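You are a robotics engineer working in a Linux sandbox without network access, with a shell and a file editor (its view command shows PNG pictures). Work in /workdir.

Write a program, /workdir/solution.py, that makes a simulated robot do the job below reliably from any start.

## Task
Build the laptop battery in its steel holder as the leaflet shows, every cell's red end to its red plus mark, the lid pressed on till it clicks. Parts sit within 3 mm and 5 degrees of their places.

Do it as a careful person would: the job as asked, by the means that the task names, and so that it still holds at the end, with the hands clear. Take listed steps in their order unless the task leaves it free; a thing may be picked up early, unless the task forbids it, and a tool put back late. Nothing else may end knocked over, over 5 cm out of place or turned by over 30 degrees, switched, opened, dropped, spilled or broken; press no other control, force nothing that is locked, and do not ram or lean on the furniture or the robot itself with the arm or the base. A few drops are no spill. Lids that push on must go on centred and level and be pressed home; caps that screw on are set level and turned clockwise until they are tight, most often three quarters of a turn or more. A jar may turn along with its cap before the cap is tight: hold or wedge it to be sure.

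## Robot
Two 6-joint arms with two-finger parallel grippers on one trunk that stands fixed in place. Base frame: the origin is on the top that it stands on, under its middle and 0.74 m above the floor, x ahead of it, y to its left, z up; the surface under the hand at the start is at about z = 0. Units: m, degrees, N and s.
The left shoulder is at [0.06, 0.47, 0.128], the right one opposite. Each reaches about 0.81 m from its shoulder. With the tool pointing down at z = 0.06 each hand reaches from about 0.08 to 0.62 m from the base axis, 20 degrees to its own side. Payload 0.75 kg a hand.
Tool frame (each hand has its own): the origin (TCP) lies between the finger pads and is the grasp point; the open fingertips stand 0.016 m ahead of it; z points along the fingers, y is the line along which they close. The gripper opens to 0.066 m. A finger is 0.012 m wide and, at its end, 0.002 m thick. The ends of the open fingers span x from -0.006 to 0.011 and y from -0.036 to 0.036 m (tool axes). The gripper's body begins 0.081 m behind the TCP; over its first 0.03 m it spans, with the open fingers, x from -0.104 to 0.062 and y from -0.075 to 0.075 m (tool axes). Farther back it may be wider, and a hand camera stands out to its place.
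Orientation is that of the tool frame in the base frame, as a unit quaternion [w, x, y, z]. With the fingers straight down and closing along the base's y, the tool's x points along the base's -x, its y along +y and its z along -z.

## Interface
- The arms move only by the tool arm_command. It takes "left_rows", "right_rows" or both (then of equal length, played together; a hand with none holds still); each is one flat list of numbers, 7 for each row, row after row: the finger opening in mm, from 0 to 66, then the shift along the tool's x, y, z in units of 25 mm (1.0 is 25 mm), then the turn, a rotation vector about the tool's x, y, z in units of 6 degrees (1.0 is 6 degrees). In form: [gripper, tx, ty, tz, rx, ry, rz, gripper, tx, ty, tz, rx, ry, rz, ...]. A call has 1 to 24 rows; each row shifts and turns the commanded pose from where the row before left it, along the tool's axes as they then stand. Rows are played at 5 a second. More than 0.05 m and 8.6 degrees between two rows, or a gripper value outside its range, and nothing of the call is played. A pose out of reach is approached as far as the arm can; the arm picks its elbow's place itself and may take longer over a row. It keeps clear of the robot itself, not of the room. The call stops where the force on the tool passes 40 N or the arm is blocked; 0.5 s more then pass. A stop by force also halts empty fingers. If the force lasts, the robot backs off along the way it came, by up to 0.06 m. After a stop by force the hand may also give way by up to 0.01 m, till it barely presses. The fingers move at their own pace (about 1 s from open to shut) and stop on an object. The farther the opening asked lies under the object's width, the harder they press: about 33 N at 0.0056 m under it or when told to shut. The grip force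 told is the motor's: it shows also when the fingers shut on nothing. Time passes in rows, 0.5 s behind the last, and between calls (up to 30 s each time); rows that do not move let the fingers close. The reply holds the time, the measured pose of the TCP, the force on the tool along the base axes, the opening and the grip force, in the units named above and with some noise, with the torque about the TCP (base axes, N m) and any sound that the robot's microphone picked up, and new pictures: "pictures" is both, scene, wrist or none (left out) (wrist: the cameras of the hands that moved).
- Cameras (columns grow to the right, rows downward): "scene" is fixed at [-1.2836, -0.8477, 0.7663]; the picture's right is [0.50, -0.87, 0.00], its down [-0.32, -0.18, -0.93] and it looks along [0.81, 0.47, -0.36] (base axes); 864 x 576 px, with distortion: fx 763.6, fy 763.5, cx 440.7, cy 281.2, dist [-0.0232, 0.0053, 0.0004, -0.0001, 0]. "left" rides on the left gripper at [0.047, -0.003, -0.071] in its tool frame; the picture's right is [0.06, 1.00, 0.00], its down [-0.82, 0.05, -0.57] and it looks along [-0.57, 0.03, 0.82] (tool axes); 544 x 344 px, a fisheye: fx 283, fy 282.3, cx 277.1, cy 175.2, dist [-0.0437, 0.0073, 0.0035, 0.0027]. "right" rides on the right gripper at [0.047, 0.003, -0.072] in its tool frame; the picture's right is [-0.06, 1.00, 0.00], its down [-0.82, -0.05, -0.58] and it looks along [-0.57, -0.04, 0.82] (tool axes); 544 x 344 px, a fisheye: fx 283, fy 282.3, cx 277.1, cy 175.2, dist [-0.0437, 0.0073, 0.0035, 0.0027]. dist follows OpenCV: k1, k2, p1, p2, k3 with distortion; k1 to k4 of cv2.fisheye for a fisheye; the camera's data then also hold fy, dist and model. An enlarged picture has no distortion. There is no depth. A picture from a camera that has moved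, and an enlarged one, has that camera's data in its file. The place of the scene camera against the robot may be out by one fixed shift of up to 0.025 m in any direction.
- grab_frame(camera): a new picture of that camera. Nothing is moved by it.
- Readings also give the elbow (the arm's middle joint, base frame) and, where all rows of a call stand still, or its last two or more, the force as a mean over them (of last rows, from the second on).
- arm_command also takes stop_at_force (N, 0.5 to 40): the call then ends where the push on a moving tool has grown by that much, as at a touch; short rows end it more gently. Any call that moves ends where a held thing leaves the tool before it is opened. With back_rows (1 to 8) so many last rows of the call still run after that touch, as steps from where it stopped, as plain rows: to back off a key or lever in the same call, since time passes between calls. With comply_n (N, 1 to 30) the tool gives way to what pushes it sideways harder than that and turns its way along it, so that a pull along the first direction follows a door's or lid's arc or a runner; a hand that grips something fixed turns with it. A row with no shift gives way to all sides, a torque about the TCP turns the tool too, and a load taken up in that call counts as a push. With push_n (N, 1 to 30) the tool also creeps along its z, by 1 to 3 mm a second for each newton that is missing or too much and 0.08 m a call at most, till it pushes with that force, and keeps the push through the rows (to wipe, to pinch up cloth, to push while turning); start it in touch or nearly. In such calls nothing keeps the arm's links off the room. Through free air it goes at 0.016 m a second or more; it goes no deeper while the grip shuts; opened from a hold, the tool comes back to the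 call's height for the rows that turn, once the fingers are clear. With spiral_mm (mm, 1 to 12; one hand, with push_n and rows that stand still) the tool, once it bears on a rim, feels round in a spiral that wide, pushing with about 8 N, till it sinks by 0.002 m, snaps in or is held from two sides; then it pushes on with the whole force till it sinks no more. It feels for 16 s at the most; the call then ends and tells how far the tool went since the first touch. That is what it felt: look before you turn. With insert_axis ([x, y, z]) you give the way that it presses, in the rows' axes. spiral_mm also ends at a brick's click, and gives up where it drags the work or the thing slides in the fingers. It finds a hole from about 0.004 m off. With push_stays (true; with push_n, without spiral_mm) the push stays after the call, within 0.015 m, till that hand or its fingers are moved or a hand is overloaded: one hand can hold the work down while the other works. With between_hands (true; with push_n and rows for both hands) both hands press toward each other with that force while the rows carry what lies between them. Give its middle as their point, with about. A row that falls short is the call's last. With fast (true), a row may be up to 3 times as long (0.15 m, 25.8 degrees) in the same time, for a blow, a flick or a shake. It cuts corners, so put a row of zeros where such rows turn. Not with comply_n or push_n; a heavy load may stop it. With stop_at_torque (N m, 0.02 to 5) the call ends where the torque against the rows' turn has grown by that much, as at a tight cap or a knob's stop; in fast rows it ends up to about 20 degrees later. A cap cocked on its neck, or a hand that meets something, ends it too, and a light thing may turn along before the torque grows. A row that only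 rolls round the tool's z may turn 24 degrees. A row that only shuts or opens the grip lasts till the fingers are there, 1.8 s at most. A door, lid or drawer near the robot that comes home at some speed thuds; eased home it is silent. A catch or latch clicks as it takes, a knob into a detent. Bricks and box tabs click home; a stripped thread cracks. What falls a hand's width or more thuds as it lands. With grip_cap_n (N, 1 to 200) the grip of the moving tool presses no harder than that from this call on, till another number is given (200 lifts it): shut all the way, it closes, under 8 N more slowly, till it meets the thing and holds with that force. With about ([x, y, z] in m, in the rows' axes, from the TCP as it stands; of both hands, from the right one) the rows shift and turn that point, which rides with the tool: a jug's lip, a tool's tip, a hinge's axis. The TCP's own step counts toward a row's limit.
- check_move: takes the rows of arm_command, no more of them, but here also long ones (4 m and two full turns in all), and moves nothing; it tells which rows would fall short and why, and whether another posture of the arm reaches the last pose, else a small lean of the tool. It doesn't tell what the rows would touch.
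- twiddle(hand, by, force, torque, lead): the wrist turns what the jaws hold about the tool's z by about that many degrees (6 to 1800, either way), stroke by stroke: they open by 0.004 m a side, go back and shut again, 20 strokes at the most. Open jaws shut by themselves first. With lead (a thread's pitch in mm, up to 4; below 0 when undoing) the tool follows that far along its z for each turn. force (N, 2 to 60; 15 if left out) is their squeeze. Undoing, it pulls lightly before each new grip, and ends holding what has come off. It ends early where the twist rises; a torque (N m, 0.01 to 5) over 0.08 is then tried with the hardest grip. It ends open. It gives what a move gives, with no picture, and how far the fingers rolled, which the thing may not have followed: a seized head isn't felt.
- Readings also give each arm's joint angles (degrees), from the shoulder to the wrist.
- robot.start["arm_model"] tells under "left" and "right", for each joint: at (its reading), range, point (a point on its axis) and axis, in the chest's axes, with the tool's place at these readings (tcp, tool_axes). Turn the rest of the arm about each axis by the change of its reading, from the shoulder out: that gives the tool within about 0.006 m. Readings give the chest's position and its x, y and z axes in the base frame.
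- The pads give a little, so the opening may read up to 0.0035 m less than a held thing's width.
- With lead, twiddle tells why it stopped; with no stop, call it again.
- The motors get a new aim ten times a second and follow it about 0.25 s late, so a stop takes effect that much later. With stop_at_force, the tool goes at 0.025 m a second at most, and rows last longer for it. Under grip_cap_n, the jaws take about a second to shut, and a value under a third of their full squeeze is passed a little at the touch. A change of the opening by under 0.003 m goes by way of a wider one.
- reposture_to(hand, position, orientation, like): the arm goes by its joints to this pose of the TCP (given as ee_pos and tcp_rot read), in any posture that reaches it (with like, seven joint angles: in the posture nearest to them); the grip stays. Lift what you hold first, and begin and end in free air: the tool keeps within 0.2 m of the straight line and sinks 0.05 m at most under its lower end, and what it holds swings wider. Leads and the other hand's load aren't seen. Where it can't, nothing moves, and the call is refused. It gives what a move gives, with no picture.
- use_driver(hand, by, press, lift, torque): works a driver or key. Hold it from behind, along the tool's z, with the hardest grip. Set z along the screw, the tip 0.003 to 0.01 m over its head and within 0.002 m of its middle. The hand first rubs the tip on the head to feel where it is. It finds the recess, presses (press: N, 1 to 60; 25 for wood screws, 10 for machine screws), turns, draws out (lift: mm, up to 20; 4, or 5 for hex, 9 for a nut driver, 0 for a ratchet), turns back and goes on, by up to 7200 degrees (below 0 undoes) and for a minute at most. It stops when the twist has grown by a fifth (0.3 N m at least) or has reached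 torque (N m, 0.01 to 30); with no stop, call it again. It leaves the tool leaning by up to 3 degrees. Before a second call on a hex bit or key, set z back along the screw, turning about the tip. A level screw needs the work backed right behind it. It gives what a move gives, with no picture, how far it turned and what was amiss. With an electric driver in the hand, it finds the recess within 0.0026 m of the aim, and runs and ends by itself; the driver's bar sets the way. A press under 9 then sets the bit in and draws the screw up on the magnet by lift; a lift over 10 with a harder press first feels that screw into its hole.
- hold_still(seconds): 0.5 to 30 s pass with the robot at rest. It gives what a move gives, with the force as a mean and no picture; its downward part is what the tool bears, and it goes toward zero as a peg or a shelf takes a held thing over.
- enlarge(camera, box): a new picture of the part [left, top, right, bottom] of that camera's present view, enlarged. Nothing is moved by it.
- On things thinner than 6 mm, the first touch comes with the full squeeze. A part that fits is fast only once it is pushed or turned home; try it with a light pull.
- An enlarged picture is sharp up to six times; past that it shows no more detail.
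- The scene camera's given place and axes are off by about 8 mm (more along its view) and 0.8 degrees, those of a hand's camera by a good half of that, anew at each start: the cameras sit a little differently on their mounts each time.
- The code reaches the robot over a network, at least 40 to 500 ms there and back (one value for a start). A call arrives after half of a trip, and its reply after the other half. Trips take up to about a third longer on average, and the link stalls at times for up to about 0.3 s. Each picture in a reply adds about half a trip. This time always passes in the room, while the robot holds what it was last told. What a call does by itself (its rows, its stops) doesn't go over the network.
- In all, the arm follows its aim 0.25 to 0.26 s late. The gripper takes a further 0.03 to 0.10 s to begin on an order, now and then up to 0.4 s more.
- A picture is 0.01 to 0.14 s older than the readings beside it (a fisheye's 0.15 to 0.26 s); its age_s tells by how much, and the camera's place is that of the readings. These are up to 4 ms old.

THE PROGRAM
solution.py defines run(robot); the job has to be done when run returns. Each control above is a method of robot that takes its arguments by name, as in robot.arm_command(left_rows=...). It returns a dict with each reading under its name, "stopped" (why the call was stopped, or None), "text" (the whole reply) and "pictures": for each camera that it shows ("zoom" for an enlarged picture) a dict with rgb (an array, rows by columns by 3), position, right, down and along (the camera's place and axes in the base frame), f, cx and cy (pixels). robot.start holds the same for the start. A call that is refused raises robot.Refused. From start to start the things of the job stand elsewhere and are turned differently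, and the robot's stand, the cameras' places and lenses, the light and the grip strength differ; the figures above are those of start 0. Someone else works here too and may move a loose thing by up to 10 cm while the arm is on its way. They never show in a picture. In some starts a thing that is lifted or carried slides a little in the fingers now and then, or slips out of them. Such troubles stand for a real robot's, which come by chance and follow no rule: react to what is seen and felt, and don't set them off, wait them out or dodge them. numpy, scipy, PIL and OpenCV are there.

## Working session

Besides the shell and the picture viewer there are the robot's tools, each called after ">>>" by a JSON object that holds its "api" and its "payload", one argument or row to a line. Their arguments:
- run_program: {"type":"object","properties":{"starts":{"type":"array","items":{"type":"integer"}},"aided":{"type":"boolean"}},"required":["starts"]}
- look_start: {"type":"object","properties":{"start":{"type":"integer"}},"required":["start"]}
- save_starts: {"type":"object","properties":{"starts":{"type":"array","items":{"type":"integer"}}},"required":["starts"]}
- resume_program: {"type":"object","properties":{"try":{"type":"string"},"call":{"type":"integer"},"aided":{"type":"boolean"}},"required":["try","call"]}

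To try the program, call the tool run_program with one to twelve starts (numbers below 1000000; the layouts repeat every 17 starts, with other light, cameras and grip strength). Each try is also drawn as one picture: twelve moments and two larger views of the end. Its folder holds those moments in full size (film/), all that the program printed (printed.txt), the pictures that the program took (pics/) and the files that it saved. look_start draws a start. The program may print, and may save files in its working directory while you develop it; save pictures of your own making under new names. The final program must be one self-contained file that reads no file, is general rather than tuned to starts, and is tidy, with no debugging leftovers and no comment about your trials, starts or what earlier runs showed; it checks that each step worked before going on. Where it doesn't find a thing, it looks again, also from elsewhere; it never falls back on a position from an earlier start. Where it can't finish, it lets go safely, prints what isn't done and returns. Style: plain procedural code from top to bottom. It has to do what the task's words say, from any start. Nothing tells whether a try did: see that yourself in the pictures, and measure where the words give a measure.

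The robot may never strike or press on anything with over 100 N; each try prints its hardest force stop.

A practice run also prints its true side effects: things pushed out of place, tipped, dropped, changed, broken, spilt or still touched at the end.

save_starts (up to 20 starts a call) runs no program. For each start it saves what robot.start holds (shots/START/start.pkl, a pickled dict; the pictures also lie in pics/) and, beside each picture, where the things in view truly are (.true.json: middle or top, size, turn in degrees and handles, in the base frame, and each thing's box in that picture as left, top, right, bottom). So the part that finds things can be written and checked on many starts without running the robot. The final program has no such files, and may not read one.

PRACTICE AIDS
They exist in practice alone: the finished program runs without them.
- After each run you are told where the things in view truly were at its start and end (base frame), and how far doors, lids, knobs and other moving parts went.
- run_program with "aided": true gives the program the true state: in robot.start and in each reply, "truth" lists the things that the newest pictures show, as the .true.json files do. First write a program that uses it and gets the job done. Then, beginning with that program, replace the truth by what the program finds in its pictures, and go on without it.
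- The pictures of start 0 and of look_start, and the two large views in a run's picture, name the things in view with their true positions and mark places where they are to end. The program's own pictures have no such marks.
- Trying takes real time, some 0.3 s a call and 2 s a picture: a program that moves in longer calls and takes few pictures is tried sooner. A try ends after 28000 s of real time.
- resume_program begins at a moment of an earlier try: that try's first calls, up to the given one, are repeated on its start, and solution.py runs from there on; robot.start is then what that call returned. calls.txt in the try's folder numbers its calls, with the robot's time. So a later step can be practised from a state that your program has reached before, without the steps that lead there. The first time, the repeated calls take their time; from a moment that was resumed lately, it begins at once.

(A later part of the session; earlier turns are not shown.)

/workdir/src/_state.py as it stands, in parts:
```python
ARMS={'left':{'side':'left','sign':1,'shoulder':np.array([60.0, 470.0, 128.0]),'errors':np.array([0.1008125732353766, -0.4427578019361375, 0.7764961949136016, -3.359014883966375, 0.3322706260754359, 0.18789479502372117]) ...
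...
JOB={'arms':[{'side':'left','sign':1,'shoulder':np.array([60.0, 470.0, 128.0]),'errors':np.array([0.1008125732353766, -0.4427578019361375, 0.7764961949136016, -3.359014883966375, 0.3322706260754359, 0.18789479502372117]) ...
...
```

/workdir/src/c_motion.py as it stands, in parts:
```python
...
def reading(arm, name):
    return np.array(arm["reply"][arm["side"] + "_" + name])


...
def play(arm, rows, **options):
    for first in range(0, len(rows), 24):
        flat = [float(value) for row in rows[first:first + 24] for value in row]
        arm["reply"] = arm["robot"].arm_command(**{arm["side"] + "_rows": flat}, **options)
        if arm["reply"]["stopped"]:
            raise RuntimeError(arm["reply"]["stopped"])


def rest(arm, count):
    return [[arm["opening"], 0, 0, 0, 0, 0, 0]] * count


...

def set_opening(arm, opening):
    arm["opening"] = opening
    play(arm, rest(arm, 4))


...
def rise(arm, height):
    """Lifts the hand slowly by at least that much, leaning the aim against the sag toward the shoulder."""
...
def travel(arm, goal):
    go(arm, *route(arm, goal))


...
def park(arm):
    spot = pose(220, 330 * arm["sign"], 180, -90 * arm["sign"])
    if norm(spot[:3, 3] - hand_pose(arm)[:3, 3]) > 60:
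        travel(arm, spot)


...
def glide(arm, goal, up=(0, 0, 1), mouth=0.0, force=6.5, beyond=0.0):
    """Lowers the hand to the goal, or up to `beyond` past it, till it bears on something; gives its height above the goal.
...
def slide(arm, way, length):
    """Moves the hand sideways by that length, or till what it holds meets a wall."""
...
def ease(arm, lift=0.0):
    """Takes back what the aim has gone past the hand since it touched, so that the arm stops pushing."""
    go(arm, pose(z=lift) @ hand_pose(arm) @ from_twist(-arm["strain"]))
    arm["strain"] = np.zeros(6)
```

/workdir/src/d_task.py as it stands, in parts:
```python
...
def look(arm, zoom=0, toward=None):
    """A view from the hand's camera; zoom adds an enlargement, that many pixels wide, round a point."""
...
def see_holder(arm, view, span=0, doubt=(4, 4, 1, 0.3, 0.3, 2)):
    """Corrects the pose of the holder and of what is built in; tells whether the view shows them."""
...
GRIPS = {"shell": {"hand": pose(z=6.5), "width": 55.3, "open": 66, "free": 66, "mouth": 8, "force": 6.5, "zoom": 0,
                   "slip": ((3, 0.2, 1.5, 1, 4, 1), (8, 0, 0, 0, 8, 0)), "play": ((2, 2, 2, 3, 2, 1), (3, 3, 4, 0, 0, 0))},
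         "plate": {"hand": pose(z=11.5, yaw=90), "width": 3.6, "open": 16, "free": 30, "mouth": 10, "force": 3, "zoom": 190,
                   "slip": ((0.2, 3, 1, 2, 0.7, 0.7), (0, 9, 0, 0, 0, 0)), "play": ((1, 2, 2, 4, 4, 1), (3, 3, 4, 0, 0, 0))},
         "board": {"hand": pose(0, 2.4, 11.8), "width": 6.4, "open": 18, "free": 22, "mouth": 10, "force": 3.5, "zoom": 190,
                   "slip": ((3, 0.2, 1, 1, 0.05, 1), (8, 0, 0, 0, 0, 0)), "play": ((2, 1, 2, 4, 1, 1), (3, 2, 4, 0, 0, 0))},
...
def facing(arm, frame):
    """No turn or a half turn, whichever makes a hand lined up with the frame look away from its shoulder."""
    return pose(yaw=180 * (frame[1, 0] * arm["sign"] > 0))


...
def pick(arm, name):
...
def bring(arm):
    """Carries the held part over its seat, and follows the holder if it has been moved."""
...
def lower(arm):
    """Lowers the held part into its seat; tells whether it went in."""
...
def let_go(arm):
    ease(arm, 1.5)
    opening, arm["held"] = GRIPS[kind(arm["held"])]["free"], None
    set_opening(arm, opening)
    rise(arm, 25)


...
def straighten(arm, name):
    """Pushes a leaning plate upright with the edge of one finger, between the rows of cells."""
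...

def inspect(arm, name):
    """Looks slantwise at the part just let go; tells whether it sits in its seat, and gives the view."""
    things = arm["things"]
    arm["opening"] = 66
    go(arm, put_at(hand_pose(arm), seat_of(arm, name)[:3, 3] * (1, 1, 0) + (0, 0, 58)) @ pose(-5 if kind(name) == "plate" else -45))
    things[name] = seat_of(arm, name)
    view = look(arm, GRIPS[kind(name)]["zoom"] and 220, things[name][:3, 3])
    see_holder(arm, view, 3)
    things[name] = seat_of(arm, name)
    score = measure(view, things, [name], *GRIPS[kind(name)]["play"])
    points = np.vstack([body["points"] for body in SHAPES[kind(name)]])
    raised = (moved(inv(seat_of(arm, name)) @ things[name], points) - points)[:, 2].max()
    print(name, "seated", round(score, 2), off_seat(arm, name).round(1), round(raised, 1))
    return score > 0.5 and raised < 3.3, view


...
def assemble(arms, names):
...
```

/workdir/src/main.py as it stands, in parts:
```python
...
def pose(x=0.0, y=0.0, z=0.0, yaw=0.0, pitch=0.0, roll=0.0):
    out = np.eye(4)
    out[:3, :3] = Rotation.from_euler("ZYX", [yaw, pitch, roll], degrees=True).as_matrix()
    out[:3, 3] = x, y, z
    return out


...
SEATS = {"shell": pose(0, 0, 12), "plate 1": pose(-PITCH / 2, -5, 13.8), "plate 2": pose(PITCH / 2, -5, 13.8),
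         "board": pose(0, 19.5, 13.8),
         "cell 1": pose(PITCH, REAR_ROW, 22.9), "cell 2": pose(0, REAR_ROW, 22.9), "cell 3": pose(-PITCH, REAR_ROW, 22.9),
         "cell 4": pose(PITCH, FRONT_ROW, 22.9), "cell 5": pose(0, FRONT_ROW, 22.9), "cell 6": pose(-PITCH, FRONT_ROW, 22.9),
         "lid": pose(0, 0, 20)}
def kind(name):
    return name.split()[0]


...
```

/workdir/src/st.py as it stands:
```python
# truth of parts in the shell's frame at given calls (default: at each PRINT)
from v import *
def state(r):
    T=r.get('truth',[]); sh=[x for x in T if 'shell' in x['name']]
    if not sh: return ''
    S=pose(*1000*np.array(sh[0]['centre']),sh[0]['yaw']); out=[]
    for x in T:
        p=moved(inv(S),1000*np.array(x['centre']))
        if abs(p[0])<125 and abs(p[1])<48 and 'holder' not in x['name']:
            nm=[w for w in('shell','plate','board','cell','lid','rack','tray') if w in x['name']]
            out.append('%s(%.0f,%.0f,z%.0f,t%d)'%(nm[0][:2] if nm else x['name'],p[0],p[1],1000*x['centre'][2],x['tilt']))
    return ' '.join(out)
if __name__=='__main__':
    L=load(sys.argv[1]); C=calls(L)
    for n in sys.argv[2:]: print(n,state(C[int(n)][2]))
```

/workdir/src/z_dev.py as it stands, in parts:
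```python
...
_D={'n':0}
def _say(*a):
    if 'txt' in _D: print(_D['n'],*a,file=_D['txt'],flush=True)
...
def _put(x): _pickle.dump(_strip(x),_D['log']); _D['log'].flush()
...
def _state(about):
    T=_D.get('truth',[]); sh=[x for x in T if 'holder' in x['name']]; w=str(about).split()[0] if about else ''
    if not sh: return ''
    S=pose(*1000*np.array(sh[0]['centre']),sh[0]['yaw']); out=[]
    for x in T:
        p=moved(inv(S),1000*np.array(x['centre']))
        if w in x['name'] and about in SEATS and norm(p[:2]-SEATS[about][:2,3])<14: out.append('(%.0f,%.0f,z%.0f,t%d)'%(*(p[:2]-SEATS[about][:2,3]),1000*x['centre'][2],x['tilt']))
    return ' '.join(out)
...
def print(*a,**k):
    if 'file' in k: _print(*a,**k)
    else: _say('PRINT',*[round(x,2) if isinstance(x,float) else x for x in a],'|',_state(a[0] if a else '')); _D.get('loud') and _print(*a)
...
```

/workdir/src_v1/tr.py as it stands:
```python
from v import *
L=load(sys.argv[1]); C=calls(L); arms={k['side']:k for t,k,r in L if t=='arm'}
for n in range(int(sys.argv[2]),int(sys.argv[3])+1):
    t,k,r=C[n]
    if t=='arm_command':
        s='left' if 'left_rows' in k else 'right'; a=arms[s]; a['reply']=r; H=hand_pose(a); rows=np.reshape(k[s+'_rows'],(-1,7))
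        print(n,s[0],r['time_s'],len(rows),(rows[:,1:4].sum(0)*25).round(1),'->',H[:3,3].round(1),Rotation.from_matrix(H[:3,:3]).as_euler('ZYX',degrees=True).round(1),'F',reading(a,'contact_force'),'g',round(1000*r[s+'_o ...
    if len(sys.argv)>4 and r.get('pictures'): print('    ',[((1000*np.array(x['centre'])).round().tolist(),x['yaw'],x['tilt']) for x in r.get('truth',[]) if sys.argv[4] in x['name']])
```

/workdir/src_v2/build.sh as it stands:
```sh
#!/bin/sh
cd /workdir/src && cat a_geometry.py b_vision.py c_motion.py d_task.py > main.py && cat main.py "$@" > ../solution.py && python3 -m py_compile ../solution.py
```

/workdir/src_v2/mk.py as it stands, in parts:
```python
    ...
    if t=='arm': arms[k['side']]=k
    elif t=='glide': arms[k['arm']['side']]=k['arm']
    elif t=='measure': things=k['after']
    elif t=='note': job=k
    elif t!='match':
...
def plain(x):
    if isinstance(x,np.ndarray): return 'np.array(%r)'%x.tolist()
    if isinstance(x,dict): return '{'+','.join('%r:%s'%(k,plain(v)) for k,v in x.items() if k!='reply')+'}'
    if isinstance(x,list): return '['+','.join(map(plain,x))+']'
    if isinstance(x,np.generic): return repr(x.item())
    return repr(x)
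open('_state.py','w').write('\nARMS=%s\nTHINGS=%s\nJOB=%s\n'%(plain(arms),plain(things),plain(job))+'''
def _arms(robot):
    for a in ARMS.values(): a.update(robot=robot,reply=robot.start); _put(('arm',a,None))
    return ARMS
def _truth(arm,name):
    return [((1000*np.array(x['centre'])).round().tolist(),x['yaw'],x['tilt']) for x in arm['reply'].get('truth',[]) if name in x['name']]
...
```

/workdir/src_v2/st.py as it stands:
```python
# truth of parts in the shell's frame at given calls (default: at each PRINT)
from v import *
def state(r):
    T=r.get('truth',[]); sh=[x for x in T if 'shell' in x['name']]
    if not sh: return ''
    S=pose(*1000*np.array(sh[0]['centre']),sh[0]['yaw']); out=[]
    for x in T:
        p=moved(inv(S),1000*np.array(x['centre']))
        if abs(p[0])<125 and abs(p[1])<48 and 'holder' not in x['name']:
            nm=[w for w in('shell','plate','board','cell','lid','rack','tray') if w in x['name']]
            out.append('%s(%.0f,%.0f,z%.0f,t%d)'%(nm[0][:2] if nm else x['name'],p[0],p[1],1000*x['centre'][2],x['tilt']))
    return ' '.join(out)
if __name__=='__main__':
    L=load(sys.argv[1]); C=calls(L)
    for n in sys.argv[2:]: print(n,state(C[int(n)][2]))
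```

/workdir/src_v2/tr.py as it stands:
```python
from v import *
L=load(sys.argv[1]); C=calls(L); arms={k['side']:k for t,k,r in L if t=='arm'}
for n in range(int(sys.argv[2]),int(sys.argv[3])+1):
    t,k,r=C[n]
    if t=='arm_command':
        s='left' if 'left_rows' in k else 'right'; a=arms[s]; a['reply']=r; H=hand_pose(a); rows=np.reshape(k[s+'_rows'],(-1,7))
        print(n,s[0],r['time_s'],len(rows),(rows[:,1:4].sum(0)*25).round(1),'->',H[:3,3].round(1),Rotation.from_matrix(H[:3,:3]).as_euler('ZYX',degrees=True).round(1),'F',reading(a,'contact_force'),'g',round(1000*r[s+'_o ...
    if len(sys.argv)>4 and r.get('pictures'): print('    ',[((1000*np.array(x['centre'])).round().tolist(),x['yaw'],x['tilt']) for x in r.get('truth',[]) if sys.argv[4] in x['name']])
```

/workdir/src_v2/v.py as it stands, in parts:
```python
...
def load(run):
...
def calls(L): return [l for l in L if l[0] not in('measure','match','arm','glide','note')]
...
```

>>> {"api": "resume_program", "payload": {
  "try": "018_start13",
  "call": 260,
  "aided": true
}}

```text
start 13: the program ran to its end; ended at 1049 s after 512 calls; force stops 0; side effects: bp cell is still touched; picture: runs/020_start13/film.png
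truly, at the start (base frame, m): steel battery holder middle [0.149, 0.019, 0.009], turned -102.0 degrees; lower battery shell middle [-0.009, -0.232, 0.006], turned -80.0 degrees; contact plate middle [0.192, -0.215, 0.014], turned -86.0 degrees; contact plate middle [0.195, -0.255, 0.014], turned -86.0 degrees; protection board middle [0.204, -0.343, 0.013], turned -86.0 degrees; lithium cell middle [0.063, 0.334, 0.014], turned -6.0 degrees; lithium cell middle [0.058, 0.284, 0.014], turned 174.0 degrees; lithium cell middle [0.053, 0.234, 0.014], turned -6.0 degrees; lithium cell middle [0.163, 0.323, 0.014], turned -6.0 degrees; lithium cell middle [0.157, 0.273, 0.014], turned -6.0 degrees; lithium cell middle [0.152, 0.224, 0.014], turned 174.0 degrees; battery lid middle [0.091, -0.295, 0.007], turned -89.0 degrees; leaflet middle [0.415, -0.046, 0.133], turned -72.0 degrees; slotted parts rack middle [0.199, -0.303, 0.007], turned -86.0 degrees; cell rack middle [0.108, 0.279, 0.004], turned -96.0 degrees
truly, at the end (base frame, m): steel battery holder middle [0.149, 0.019, 0.009], turned -102.0 degrees; lower battery shell middle [0.146, 0.021, 0.021], turned -103.0 degrees; contact plate middle [0.15, 0.057, 0.026], turned -102.0 degrees; contact plate middle [0.134, -0.013, 0.026], turned -103.0 degrees; protection board middle [0.167, 0.015, 0.023], turned -103.0 degrees; lithium cell middle [0.063, 0.334, 0.014], turned -6.0 degrees; lithium cell middle [0.115, -0.046, 0.028], turned -103.0 degrees; lithium cell middle [0.152, 0.019, 0.025], turned -103.0 degrees; lithium cell middle [0.168, -0.024, 0.172], turned -88.0 degrees; lithium cell middle [0.169, 0.089, 0.025], turned -103.0 degrees; lithium cell middle [0.136, -0.051, 0.025], turned -103.0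 degrees; battery lid middle [0.091, -0.295, 0.007], turned -89.0 degrees; slotted parts rack middle [0.196, -0.308, 0.007], turned -86.0 degrees; leaflet middle [0.415, -0.046, 0.133], turned -72.0 degrees; cell rack middle [0.108, 0.279, 0.004], turned -96.0 degrees
CRASH
```

```bash
cd /workdir/src; cut -c1-150 ../runs/020_start13/dev.txt | grep -v "measure cell\|match\|opening" | head -150
```

```text
6 measure holder 2 0.94 [-2.6 -1.1 -1.   0.3 -0.1 -0. ] 0.7s
6 measure board 1 0.89 [ 0.6  0.2  0.3 -4.1  0.1 -0. ] 0.1s
6 PRINT board seated 0.89 [ 0.6  0.2  0.3 -4.1  0.1 -0. ] 0.4 | (2,2,z22,t7)
6 measure plate 1 1 0.73 [ 0.5 -0.5 -0.   0.   4.5 -0. ] 0.1s
6 PRINT plate 1 lean 1.82 | (2,-1,z22,t9)
9 measure holder 2 0.95 [ 1.1  0.2 -1.1  0.3 -0.2  0.1] 0.7s
9 measure plate 1 1 0.97 [ 1.1 -0.5  0.   0.   5.6  0. ] 0.2s
9 PRINT plate 1 lean 2.75 | (2,-1,z22,t9)
24 glide 14 steps h=0.0 [ 1.1 -0.2  0.  -0.9 -0.6 -0.1] [0.7 1.5 0.8]
35 measure plate 1 1 0.63 [-0.1 -0.8  0.   0.  -1.5  0. ] 0.1s
35 PRINT gap 2.15 lean -0.57 | 
40 measure holder 2 0.96 [-0.1 -0.2 -1.1  0.2 -0.1 -0.1] 0.7s
40 measure plate 1 1 0.97 [ 0.1 -0.5  0.   0.   1.8  0. ] 0.1s
40 PRINT plate 1 lean 0.67 | (1,-2,z23,t0)
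40 measure plate 2 1 0.74 [ 0.3 -0.7 -0.   0.   5.9 -0. ] 0.2s
40 PRINT plate 2 lean 2.03 | (1,-1,z22,t9)
43 measure holder 2 0.91 [-1.1  0.1 -1.   0.3  0.   0.1] 0.5s
43 measure plate 2 1 0.64 [ 0.6 -0.7 -0.   0.   5.5 -0. ] 0.1s
43 PRINT plate 2 lean 2.25 | (1,-1,z22,t9)
61 glide 17 steps h=-0.3 [-0.2  0.5 -0.3 -0.8 -0.5  0. ] [-0.2 -0.9  0.6]
70 measure plate 2 1 0.50 [ 0.3 -0.9 -0.   0.   2.7 -0. ] 0.1s
70 PRINT gap 2.96 lean 1.12 | 
72 measure plate 2 1 0.65 [ 0.1 -0.8  0.   0.   0.8  0. ] 0.1s
72 PRINT gap 2.43 lean 0.36 | 
77 measure holder 2 0.88 [ 0.2 -0.1 -1.2  0.3 -0.  -0. ] 0.7s
77 measure plate 2 1 0.76 [ 0.  -0.6  0.   0.  -0.6 -0. ] 0.1s
77 PRINT plate 2 lean -0.18 | (-0,-2,z23,t0)
89 measure lid 1 0.21 [ 0.  0.  0.  0.  0. -0.] 0.1s
89 measure lid 1 0.22 [ 0. -0.  0.  0.  0.  0.] 0.0s
89 measure lid 1 0.16 [0. 0. 0. 0. 0. 0.] 0.1s
89 measure lid 1 0.16 [ 0. -0.  0.  0.  0.  0.] 0.1s
89 measure lid 1 0.42 [-5.5 -2.2  0.3  0.  -0.  -1.6] 0.0s
89 measure lid 1 0.46 [ 5.6  2.2  0.3 -0.   0.  -1.5] 0.0s
89 measure lid 1 0.14 [ 0. -0.  0.  0.  0.  0.] 0.0s
89 measure lid 1 0.26 [ 0.  0.  0.  0.  0. -0.] 0.0s
89 == pick cell 1 t= 488.6
112 glide 16 steps h=-0.0 [ 0.1  0.  -0.   0.1  0.5 -0.1] [ 0.7 -0.6  1.8]
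115 == place cell 1 t= 524.8
118 measure holder 2 0.97 [ 0.1  0.2 -0.7  0.   0.1  0.1] 0.3s
118 PRINT holder shift [ 0.1  0.2 -0.7  0.   0.1  0.1] | 
121 measure holder 2 0.90 [ 0.1 -0.1 -0.4  0.1  0.1 -0. ] 0.5s
140 glide 19 steps h=4.3 [ 0.4 -0.3  4.3  0.4 -0.2 -0.1] [-0.7  2.6  7.6]
142 PRINT cell 1 held [ 0.2 -0.3  4.6  0.4  0.2 -0.2] | (0,-2,z26,t1)
148 slide 5 steps [ 0.3 -0.3 -0.1] [-1.1  9.7  6.5]
154 measure holder 2 0.96 [-0.3 -0.1 -0.9  0.2  0.1 -0.1] 0.5s
154 PRINT cell 1 seated 0.94 [-0.   0.4  1.9  0.   1.1  0. ] 2.5 | (0,-1,z23,t4)
154 measure plate 1 1 0.00 [ 0.  0.  0. -0.  0. -0.] 0.0s
154 PRINT plate 1 lean 0.0 | (1,-2,z23,t0)
154 measure plate 2 1 0.79 [ 0.1 -0.6  0.  -0.   1.5  0.1] 0.1s
154 PRINT plate 2 lean 0.56 | (-0,-2,z23,t0)
154 == pick cell 2 t= 572.5
177 glide 16 steps h=0.1 [ 0.1  0.5  0.1 -0.5 -0.3  0. ] [-0.5 -0.1  0.8]
180 == place cell 2 t= 607.2
183 measure holder 2 0.97 [-0.  -0.2 -1.1  0.   0.  -0.1] 0.4s
183 PRINT holder shift [-0.  -0.2 -0.2 -0.2 -0.1 -0.1] | 
186 measure holder 2 0.99 [-0.  -0.2 -0.6  0.2  0.1  0. ] 0.8s
205 glide 19 steps h=4.0 [ 0.3 -0.   4.   0.7 -0.5  0.1] [-0.7  1.2  7.1]
207 PRINT cell 2 held [0.1 0.1 4.2 0.9 0.  0.2] | (-0,-1,z26,t2)
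213 slide 5 steps [-0.1 -0.8 -0. ] [-0.2  5.6  5.3]
219 measure holder 2 0.96 [-0.1 -0.2 -1.5  0.1  0.1 -0. ] 0.9s
219 PRINT cell 2 seated 0.96 [-0.   0.3  1.2  0.   0.5  0.2] 1.5 | (-0,-1,z23,t0)
219 measure plate 1 1 0.73 [ 0.4  0.6  0.  -0.   5.4  0.2] 0.2s
219 PRINT plate 1 lean 2.04 | (2,-0,z23,t6)
222 measure holder 2 0.93 [ 0.5 -0.  -1.5  0.   0.1  0.1] 0.6s
222 measure plate 1 1 0.67 [ 0.4  0.5  0.  -0.   5.2  0.2] 0.1s
222 PRINT plate 1 lean 1.95 | (2,-0,z23,t6)
240 glide 17 steps h=-0.9 [ 0.3  0.3 -0.9 -0.2 -0.5  0.1] [ 0.6 -0.7  1.2]
247 measure plate 1 1 0.70 [ 0.2 -0.3  0.  -0.   4.   0. ] 0.1s
247 PRINT gap 2.54 lean 1.36 | 
249 measure plate 1 1 0.79 [-0.  -0.1 -0.  -0.   0.9  0. ] 0.1s
249 PRINT gap 0.68 lean 0.27 | 
254 measure holder 2 0.89 [-0.8  0.  -1.6  0.3  0.1 -0. ] 0.7s
254 measure plate 1 1 0.75 [ 0.1  0.5  0.  -0.   1.3  0.2] 0.1s
254 PRINT plate 1 lean 0.49 | (-1,0,z23,t0)
254 measure plate 2 1 0.62 [ 0.1 -0.5  0.  -0.   1.5  0.1] 0.1s
254 PRINT plate 2 lean 0.58 | (-1,-2,z23,t0)
254 == pick cell 3 t= 698.1
277 glide 16 steps h=0.3 [-0.2 -0.2  0.3 -0.6 -0.3 -0. ] [ 0.3 -1.1  0.7]
280 == place cell 3 t= 731.6
283 measure holder 2 0.92 [ 0.1 -0.2 -1.5  0.   0.1 -0.1] 0.4s
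283 PRINT holder shift [ 0.1 -0.2  0.1 -0.3 -0.  -0.1] | 
286 measure holder 2 0.82 [-0.3  0.1 -1.5  0.3  0.1  0.1] 0.5s
306 glide 20 steps h=3.9 [ 0.7  0.1  3.9  0.5  0.2 -0.1] [0.3 3.  9.7]
308 PRINT cell 3 held [ 0.8  0.3  4.2  0.5  0.5 -0.1] | (1,0,z25,t2)
317 slide 8 steps [ 0.5 -1.6 -0.4] [0.7 6.3 5.1]
323 measure holder 2 0.92 [ 1.1 -0.3 -2.2  0.3  0.2 -0. ] 0.4s
323 PRINT cell 3 seated 0.97 [-0.   0.4  1.3  0.  -0.2  0. ] 1.4 | (1,0,z23,t0)
323 measure plate 1 1 0.69 [ 0.1  0.5  0.  -0.   0.8  0.1] 0.1s
323 PRINT plate 1 lean 0.37 | (1,-1,z23,t0)
323 measure plate 2 1 0.38 [ 0.1 -0.1  0.  -0.   1.3  0. ] 0.1s
323 PRINT plate 2 lean 0.49 | (-0,-2,z23,t0)
323 == pick cell 4 t= 783.2
345 glide 16 steps h=0.4 [-0.9  0.   0.4  0.4  0.7  0.2] [ 0.7 -0.5  0.7]
348 == place cell 4 t= 815.7
351 measure holder 2 0.99 [-0.1  1.5 -0.8  0.   0.1 -0.2] 0.3s
351 PRINT holder shift [-0.1  1.6  1.4 -0.3 -0.1 -0.2] | 
354 measure holder 2 0.89 [-0.3 -0.4 -0.8  0.2  0.1  0.2] 0.5s
374 glide 20 steps h=4.7 [ 0.7 -0.   4.7  0.4 -1.2  0.1] [0.  1.2 8.4]
376 PRINT cell 4 held [ 0.5  0.   5.   0.3 -0.2  0. ] | (-0,-1,z26,t1)
383 slide 6 steps [-0.1  0.6  0. ] [ 0.5 -5.   7.2]
389 measure holder 2 0.93 [-0.6  0.2 -0.7 -0.2  0.2 -0.2] 0.6s
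389 PRINT cell 4 seated 0.93 [-0.   0.5  0.6  0.   0.1 -0.2] 0.6 | (-1,-0,z23,t0)
389 measure plate 1 1 0.00 [ 0.  0.  0. -0. -0.  0.] 0.0s
389 PRINT plate 1 lean -0.0 | (-1,0,z23,t0)
389 measure plate 2 1 0.71 [ 0.2 -0.1  0.   0.   1.2 -0.1] 0.1s
389 PRINT plate 2 lean 0.54 | (-1,-1,z23,t0)
389 == pick cell 5 t= 866.2
412 glide 16 steps h=-0.5 [-0.7  0.  -0.5 -0.6  0.2 -0.3] [ 0.1 -0.8  0.7]
415 == place cell 5 t= 901.1
418 measure holder 2 0.98 [ 0.3 -0.3 -0.5 -0.  -0.   0.2] 0.4s
418 PRINT holder shift [ 0.3 -0.3  0.2  0.2 -0.2  0.2] | 
421 measure holder 2 0.97 [-0.1  0.  -0.7 -0.3 -0.  -0.1] 0.6s
438 glide 17 steps h=4.1 [ 1.1  1.1  4.   1.2 -0.7  0.3] [-0.5 -1.5  7.1]
440 PRINT cell 5 held [0.8 1.1 4.8 1.2 0.6 0.2] | (0,1,z26,t1)
447 slide 6 steps [-0.2 -0.7  0. ] [0.4 6.1 4.6]
453 measure holder 2 0.31 [ 0. -0.  0.  0.  0.  0.] 0.8s
453 PRINT cell 5 seated 0.96 [-0.  -2.6  5.3  0.   0.8 -0.1] 5.8 | (-0,-2,z28,t9)
453 == pick cell 5 t= 948.7
476 glide 17 steps h=3.3 [ 0.4  0.2  3.3  0.4 -0.5  0.2] [ 0.3 -0.4  7.4]
479 == place cell 5 t= 979.0
481 measure holder 2 0.48 [-0.1 -3.3 -0.1 -0.   0.  -0.6] 0.3s
492 measure holder 2 0.50 [ 0.1 -3.7 -0.5 -0.  -0.  -2.1] 0.3s
503 measure holder 2 0.24 [-0.  0.  0.  0.  0. -0.] 0.3s
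512 Traceback (most recent call last):
  File "solution.py", line 1038, in run
    try: _run(_Rec(robot))
         ~~~~^^^^^^^^^^^^^
  File "solution.py", line 1058, in _run
    assemble(arms,list(SEATS)[4:])
    ~~~~~~~~^^^^^^^^^^^^^^^^^^^^^^
  File "solution.py", line 954, in assemble
    seated, view = place(arm, name)
                   ~~~~~^^^^^^^^^^^
  File "solution.py", line 1007, in g
    b=before(*a,**k) if before else None; t=_time.process_time(); out=f(*a,**k); after(out,b,_time.process_time()-t,*a,**k); return out
                                                                      ~^^^^^^^^
  File "solution.py", line 1007, in g
    b=before(*a,**k) if before else None; t=_time.process_time(); out=f(*a,**k); after(out,b,_time.process_time()-t,*a,**k); return out
                                                                      ~^^^^^^^^
  File "solution.py", line 930, in place
    bring(arm)
    ~~~~~^^^^^
  File "solution.py", line 844, in bring
    raise RuntimeError("the holder is not where it was seen")
RuntimeError: the holder is not where it was seen
```

```bash
cd /workdir/src && cat > bt.py <<'E'
# changes of one part's truth tilt/z over a run
from st import *
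L=load(sys.argv[1]); C=calls(L); last=None; out=[]
for n,(t,k,r) in enumerate(C):
    s=[w for w in state(r).split() if w.startswith(sys.argv[2])]
    key=[(int(w.split(',t')[1][:-1])//2,int(w.split(',z')[1].split(',')[0])//2) for w in s]
    if s and key!=last: out.append('%d:%s'%(n,''.join(w[2:] for w in s))); last=key
print(' '.join(out))
E
python3 bt.py 20:13 bo; python3 bt.py 20:13 sh; python3 tr.py 20:13 433 453 | cut -c1-120; python3 tr.py 20:13 1 5 | cut -c1-120;  python3 v.py 20:13 9 142 154 440 453
```

```text
0:(1,22,z22,t0) 2:(1,23,z22,t7) 36:(1,23,z22,t8) 37:(1,23,z22,t7) 139:(1,23,z22,t8) 151:(0,23,z22,t7) 206:(1,23,z22,t8) 216:(0,23,z22,t7) 244:(0,23,z22,t8) 246:(0,23,z22,t7) 304:(1,23,z22,t8) 320:(1,22,z22,t7) 377:(1,23,z22,t8) 385:(1,22,z22,t5) 436:(2,22,z22,t6) 449:(0,23,z22,t8) 450:(0,23,z23,t13) 475:(0,23,z23,t15) 479:(1,22,z23,t13)
0:(-0,0,z18,t0) 450:(-0,0,z21,t6)
433 l 926.7 2 [-0.   0.3  1.5] -> [121.7  21.   28.7] [-104.    -0.9    0.7] F [-0.4  1.1  0.3] g 17.0
434 l 927.7 2 [-1.  -0.1  1.5] -> [121.7  21.1  26.8] [-104.    -0.7    0.6] F [-0.3  0.8  0.7] g 17.0
435 l 929.0 2 [-1.1 -0.1  1.5] -> [122.   18.6  24.3] [-103.4   -1.1    0.8] F [ 0.   1.3 -0.3] g 17.0
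436 l 930.1 2 [ 0.2 -0.6  1.5] -> [121.8  18.3  23.8] [-103.5   -1.1    0.7] F [ 0.4 -0.2  0.5] g 17.0
437 l 931.1 2 [ 0.4 -0.6  1.5] -> [121.9  18.3  23.3] [-103.5   -1.1    0.8] F [ 0.6 -0.1  0.9] g 17.0
438 l 932.2 2 [ 0.4 -0.6  1.5] -> [122.   17.9  22.6] [-103.5   -1.3    0.8] F [-0.5 -1.5  7.1] g 17.0
439 l 933.2 2 [0. 0. 0.] -> [122.1  17.8  22.7] [-103.5   -1.4    0.9] F [ 0.2 -0.8  7. ] g 17.0
441 l 934.8 2 [-0.7  0.8 -0.8] -> [122.   17.8  22.7] [-103.8   -1.5    0.9] F [ 1.1 -1.3  4.1] g 17.0
442 l 935.9 2 [-1.  0.  0.] -> [122.   17.9  22.8] [-103.8   -1.2    0.7] F [0.8 1.5 2.3] g 17.0
443 l 937.0 2 [-1.  0.  0.] -> [121.9  18.   22.8] [-103.8   -1.2    0.7] F [0.4 1.9 2.1] g 17.0
444 l 938.0 2 [-1.  0.  0.] -> [121.9  17.9  22.7] [-103.6   -1.2    0.6] F [-0.1  1.8  3. ] g 17.0
445 l 939.1 2 [-1.  0.  0.] -> [121.9  17.8  22.7] [-103.6   -1.2    0.7] F [0.1 2.8 3.3] g 17.0
446 l 940.2 2 [-1.  0.  0.] -> [121.9  17.6  22.7] [-103.5   -1.2    0.7] F [-1.1  4.5  3.6] g 17.0
447 l 941.2 2 [-1.  0.  0.] -> [121.8  17.1  22.8] [-103.5   -1.2    0.6] F [0.4 6.1 4.6] g 17.0
448 l 942.3 2 [ 5.2  0.  -1.6] -> [121.6  17.2  22.8] [-103.4   -1.1    0.5] F [1.7 0.  3.8] g 17.0
449 l 944.0 4 [0. 0. 0.] -> [122.   17.2  22.8] [-103.4   -1.1    0.7] F [ 0.4 -0.8  1.1] g 18.6
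450 l 946.4 9 [ -5.5   5.4 -38.9] -> [122.1  17.4  48.9] [-103.4    0.7   -0. ] F [ 0.8  0.3 -1.1] g 21.0
451 l 947.7 3 [45.7 -1.8 -9. ] -> [128.3  57.9  63.6] [-103.5   -0.4   -0.2] F [-0.4 -2.7 -1.2] g 66.0
452 l 948.7 2 [0. 0. 0.] -> [128.3  58.1  63.6] [-103.5   -0.4   -0.2] F [ 1.  -3.  -0.6] g 66.0
1 r 373.8 2 [-0.1  0.2 -6.5] -> [172.9  12.8  25.8] [77.6 -4.  -0.5] F [2.  6.4 1.8] g 5.2
2 r 375.6 4 [0. 0. 0.] -> [172.2   9.4  24.4] [77.6 -3.2 -0.6] F [0.4 1.  0.2] g 22.4
3 r 378.1 9 [ -8.2   1.3 -38.6] -> [171.7   8.8  48.4] [77.6 -1.2 -0.5] F [ 0.4  0.3 -1.7] g 22.4
4 r 379.3 3 [41.2 -1.5 -9.6] -> [164.  -25.4  64.1] [77.6 -2.3 -0.6] F [ 0.8  2.9 -0.4] g 66.0
5 r 380.4 2 [0. 0. 0.] -> [163.9 -25.6  64.1] [77.6 -2.3 -0.6] F [ 1.1  3.6 -0.5] g 66.0
```

View /workdir/pics/m1.png

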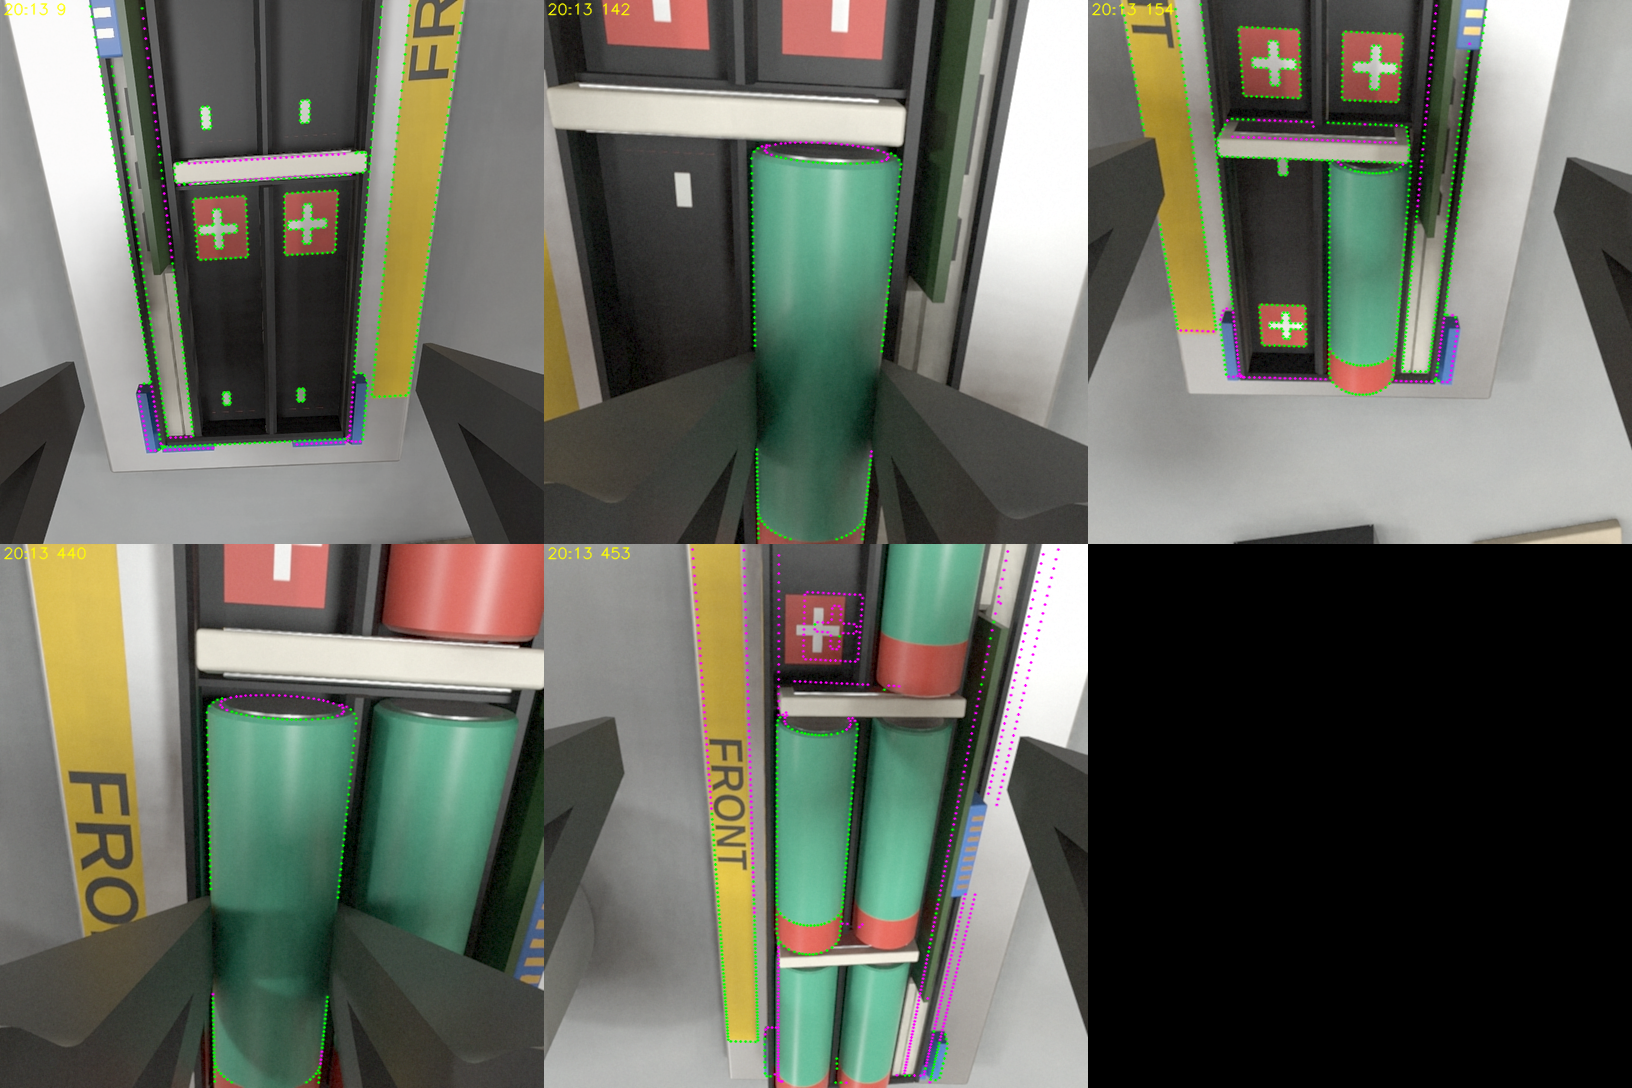

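```bash
cd /workdir/src && sed -n '1p;260,262p;708,710p' ../runs/020_start13/calls.txt; python3 - <<'E'
s=open('d_task.py').read()
s=s.replace('''    ease(arm, 1.5)
    opening, arm["held"] = GRIPS[kind(arm["held"])]["free"], None
    set_opening(arm, opening)
    rise(arm, 25)
''','''    """Opens the fingers and lifts them; if they wedge between walls, it first takes the part a little higher."""
    opening = GRIPS[kind(arm["held"])]["free"]
    ease(arm, 1.5)
    for _ in range(3):
        set_opening(arm, opening)
        if 1000 * reading(arm, "opening") > opening - 1.3:
            break
        set_opening(arm, 0)
        slide(arm, np.array([0, 0, 1.0]), 2)
    else:
        set_opening(arm, opening)
    arm["held"] = None
    rise(arm, 25)
''')
s=s.replace('''def inspect(arm, name):''','''def right_board(arm):
    """Tips the board's top toward the cells, which levers its foot to the back of the slot, where it stands upright."""
    arm["opening"] = 66
    grip = pose(0, -2.5, 26.5) @ facing(arm, arm["things"]["holder"])
    travel(arm, pose(z=25) @ arm["things"]["holder"] @ grip)
    see_holder(arm, look(arm), 0, (0.3, 4, 1, 0.3, 0.3, 1))
    glide(arm, arm["things"]["holder"] @ grip, force=3)
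    ease(arm)
    set_opening(arm, 47, grip_cap_n=4)
    squeezed = 1000 * reading(arm, "opening") < 49
    set_opening(arm, 66, grip_cap_n=200)
    rise(arm, 20)
    if not squeezed:
        raise RuntimeError("the board could not be set upright")


def inspect(arm, name):''')
open('d_task.py','w').write(s)
s=open('c_motion.py').read()
s=s.replace('''def set_opening(arm, opening):
    arm["opening"] = opening
    play(arm, rest(arm, 4))''','''def set_opening(arm, opening, **options):
    arm["opening"] = opening
    play(arm, rest(arm, 4), **options)''')
open('c_motion.py','w').write(s)
s=open('mk.py').read()
s=s.replace("def _truth(","""def _job(robot):
    built=JOB[0]['built']; _D['job']=JOB
    for a in JOB:
        if a['side']==LAST: a.update(ARMS[LAST])
        a.update(robot=robot,reply=robot.start,built=built); _put(('arm',a,None))
    return JOB
def _all(tag): _say(tag,' '.join(n[:2]+_state(n) for n in SEATS))
def _truth(""")
s=s.replace("elif t=='glide': arms[k['arm']['side']]=k['arm']","elif t=='glide': arms[k['arm']['side']]=k['arm']; last=k['arm']['side']").replace("elif t=='note': job=k","elif t=='note': job=k; last=None")
s=s.replace("JOB=%s\\n'%(plain(arms),plain(things),plain(job))","JOB=%s\\nLAST=%r\\n'%(plain(arms),plain(things),plain(job),last)")
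open('mk.py','w').write(s)
E
cat > e3.py <<'E'
def _run(robot):
    arms=_job(robot); arm=arms[0]; arm['strain']=np.array([0,0,1.5,0,0,0])
    let_go(arm); _all('a'); inspect(arm,'cell 5'); arm['built'].append('cell 5')
    assemble(arms,['cell 6']); _all('b'); right_board(arm); _all('c')
    for p in('plate 1','plate 2'): straighten(arm,p)
    park(arm); arm=arms[1]; arm['opening']=66
    travel(arm, arm["things"]["holder"] @ facing(arm, arm["things"]["holder"]) @ pose(-67, 0, 58))
    see_holder(arm, look(arm), 14)
    pick(arm,'lid'); bring(arm); print(lower(arm)); _all('d')
E
python3 mk.py 20:13 448 e3.py
```

```text
1 4.7 s arm_command
260 372.7 s enlarge
261 373.8 s arm_command
262 375.6 s arm_command
708 942.3 s arm_command
709 944.0 s arm_command
710 946.4 s arm_command
```

>>> {"api": "resume_program", "payload": {
  "try": "020_start13",
  "call": 708,
  "aided": true
}}

```text
start 13: the program ran to its end; ended at 1193 s after 197 calls; force stops 0; side effects: bp lid is still touched; picture: runs/021_start13/film.png
truly, at the start (base frame, m): steel battery holder middle [0.149, 0.019, 0.009], turned -102.0 degrees; lower battery shell middle [-0.009, -0.232, 0.006], turned -80.0 degrees; contact plate middle [0.192, -0.215, 0.014], turned -86.0 degrees; contact plate middle [0.195, -0.255, 0.014], turned -86.0 degrees; protection board middle [0.204, -0.343, 0.013], turned -86.0 degrees; lithium cell middle [0.063, 0.334, 0.014], turned -6.0 degrees; lithium cell middle [0.058, 0.284, 0.014], turned 174.0 degrees; lithium cell middle [0.053, 0.234, 0.014], turned -6.0 degrees; lithium cell middle [0.163, 0.323, 0.014], turned -6.0 degrees; lithium cell middle [0.157, 0.273, 0.014], turned -6.0 degrees; lithium cell middle [0.152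, 0.224, 0.014], turned 174.0 degrees; battery lid middle [0.091, -0.295, 0.007], turned -89.0 degrees; leaflet middle [0.415, -0.046, 0.133], turned -72.0 degrees; slotted parts rack middle [0.199, -0.303, 0.007], turned -86.0 degrees; cell rack middle [0.108, 0.279, 0.004], turned -96.0 degrees
truly, at the end (base frame, m): steel battery holder middle [0.149, 0.019, 0.009], turned -102.0 degrees; lower battery shell middle [0.148, 0.02, 0.018], turned -102.0 degrees; contact plate middle [0.151, 0.056, 0.022], turned -102.0 degrees; contact plate middle [0.136, -0.014, 0.022], turned -102.0 degrees; protection board middle [0.17, 0.015, 0.022], turned -102.0 degrees; lithium cell middle [0.148, 0.093, 0.023], turned -102.0 degrees; lithium cell middle [0.118, -0.047, 0.023], turned -102.0 degrees; lithium cell middle [0.154, 0.019, 0.023], turned -102.0 degrees; lithium cell middle [0.133, 0.023, 0.026], turned -104.0 degrees; lithium cell middle [0.169, 0.089, 0.023], turned -102.0 degrees; lithium cell middle [0.139, -0.052, 0.023], turned -102.0 degrees; battery lid middle [0.149, 0.021, 0.032], turned -102.0 degrees; cell rack middle [0.108, 0.279, 0.004], turned -96.0 degrees; leaflet middle [0.415, -0.046, 0.133], turned -72.0 degrees; slotted parts rack middle [0.196, -0.308, 0.007], turned -86.0 degrees
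```

```bash
cd /workdir/src; cut -c1-250 ../runs/021_start13/dev.txt | grep -v "measure cell\|match\|measure plate" | head -150
```

```text
2 opening (21.5,) 18.599999999999998 0.0
3 opening (0,) 17.0 29.8
14 slide 11 steps [-1.2  2.   2.1] [-0.5 -3.1 -2.5]
15 opening (21.5,) 22.0 0.0
16 a sh(-0,0,z18,t0) pl(-1,0,z22,t8) pl(-1,1,z23,t0) bo(0,3,z22,t7) ce(-1,-0,z23,t11) ce(-0,1,z23,t0) ce(-1,1,z23,t0) ce(-2,0,z23,t2) ce(-1,1,z26,t5) ce li
19 measure holder 2 0.95 [-0.4 -0.   0.4 -0.   0.2  0.1] 0.6s
19 PRINT cell 5 seated 0.96 [-0.   0.7  1.6  0.   4.   0.8] 3.9 | (-1,1,z26,t5)
19 == pick cell 6 t= 964.6
47 glide 16 steps h=-0.1 [-0.3 -0.7 -0.2 -0.2 -0.3 -0. ] [ 0.3 -0.7  0.4]
49 opening (0,) 17.0 29.4
50 == place cell 6 t= 999.6
53 measure holder 2 0.92 [ 0.7 -0.4 -0.5 -0.   0.  -0.1] 0.2s
53 PRINT holder shift [ 0.7 -0.4 -0.9  0.  -0.1 -0.1] | 
56 measure holder 2 0.85 [ 0.   0.  -0.1  0.1  0.1  0.1] 0.7s
73 glide 17 steps h=7.7 [-2.1  0.4  7.4  0.6 -0.3 -0.6] [-1.2  0.5 10.7]
75 PRINT cell 6 held [ -0.2   0.5   7.4   0.4 -13.6  -0.7] | (-1,1,z31,t24)
80 measure holder 2 0.89 [ 0.2  0.1 -0.6 -0.1 -0.1  0.3] 0.4s
101 glide 21 steps h=4.2 [-1.  -0.2  4.2  1.  -3.3 -0. ] [-0.6 -2.7  9.7]
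103 PRINT cell 6 held [ 1.1 -0.1  4.2  0.8 -2.6 -0.4] | (0,-0,z27,t19)
112 slide 8 steps [0.1 1.5 0.2] [ 0.6 -9.4  7.9]
114 opening (21.5,) 22.0 0.0
118 measure holder 2 0.85 [-0.7 -0.7 -0.8  0.  -0.  -0.2] 0.4s
118 PRINT cell 6 seated 0.97 [-0.   0.6  0.2  0.   1.  -0.2] 0.8 | (-0,1,z23,t22)
118 PRINT plate 1 lean -0.54 | (-1,0,z23,t0)
118 PRINT plate 2 lean -0.41 | (-0,0,z23,t0)
118 b sh(-0,0,z18,t0) pl(-1,0,z23,t0) pl(-0,0,z23,t0) bo(-1,3,z22,t7) ce(-1,-1,z23,t14) ce(-0,0,z23,t1) ce(-1,1,z23,t0) ce(-2,0,z23,t0) ce(-1,-0,z26,t5) ce(-0,1,z23,t22) li
120 measure holder 2 0.97 [-0.   1.3 -0.2 -0.1  0.1 -0.1] 0.2s
139 glide 19 steps h=-0.2 [-0.7  1.  -0.2  0.6 -1.   0.1] [ 1.1 -0.3  1.1]
141 opening (47,) 47.199999999999996 2.5
142 opening (66,) 66.0 0.0
143 c sh(-1,-1,z18,t0) pl(-0,-1,z23,t0) pl(-1,-1,z23,t0) bo(-0,2,z22,t7) ce(-1,-1,z23,t11) ce(-1,-1,z23,t5) ce(-0,-1,z23,t5) ce(-1,-0,z23,t0) ce(-1,-0,z26,t8) ce(-1,-0,z23,t22) li
146 measure holder 2 0.92 [ 0.6 -1.1 -1.8  0.2  0.1  0.1] 0.5s
146 PRINT plate 1 lean -0.04 | (-0,-1,z23,t0)
149 measure holder 2 0.92 [ 1.2  1.1 -0.5  0.3  0.1  0. ] 0.5s
149 PRINT plate 2 lean -1.2 | (-1,-1,z23,t0)
152 measure holder 2 0.95 [ 0.3 -0.1 -1.1  0.1  0.1 -0. ] 0.4s
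152 == pick lid t= 1131.7
154 measure lid 1 0.99 [-0.7  0.6 -0.7  0.  -0.1  0.1] 0.3s
156 measure lid 1 1.00 [-0.2 -0.1 -0.   0.  -0.  -0.1] 0.1s
171 glide 15 steps h=-0.7 [ 0.1  0.9 -0.7  0.2 -0.5  0.3] [0.7 0.3 2. ]
173 opening (0,) 58.2 29.2
177 measure lid 1 0.88 [-0.3  0.1  0.7  0.3 -0.3 -0.4] 0.1s
177 measure holder 2 0.91 [ 0.1 -0.1 -0.6  0.1 -0.   0.1] 0.3s
177 PRINT holder shift [ 0.1 -0.1  0.4 -0.  -0.1  0.1] | 
179 measure lid 1 1.00 [ 0.1  0.   0.1  0.1 -0.  -0. ] 0.1s
197 glide 18 steps h=4.6 [ 1.7 -0.1  4.5  0.1 -0.7  0. ] [0.6 0.6 5.7]
197 PRINT True | 
197 d sh(-1,-1,z18,t0) pl(-0,-1,z22,t0) pl(-1,-1,z22,t0) bo(-0,2,z22,t6) ce(-1,-1,z23,t11) ce(-1,-1,z23,t5) ce(-0,-1,z23,t5) ce(-1,-0,z23,t0) ce(-1,-0,z26,t9) ce(0,-0,z23,t22) li(-2,-0,z32,t1)
```

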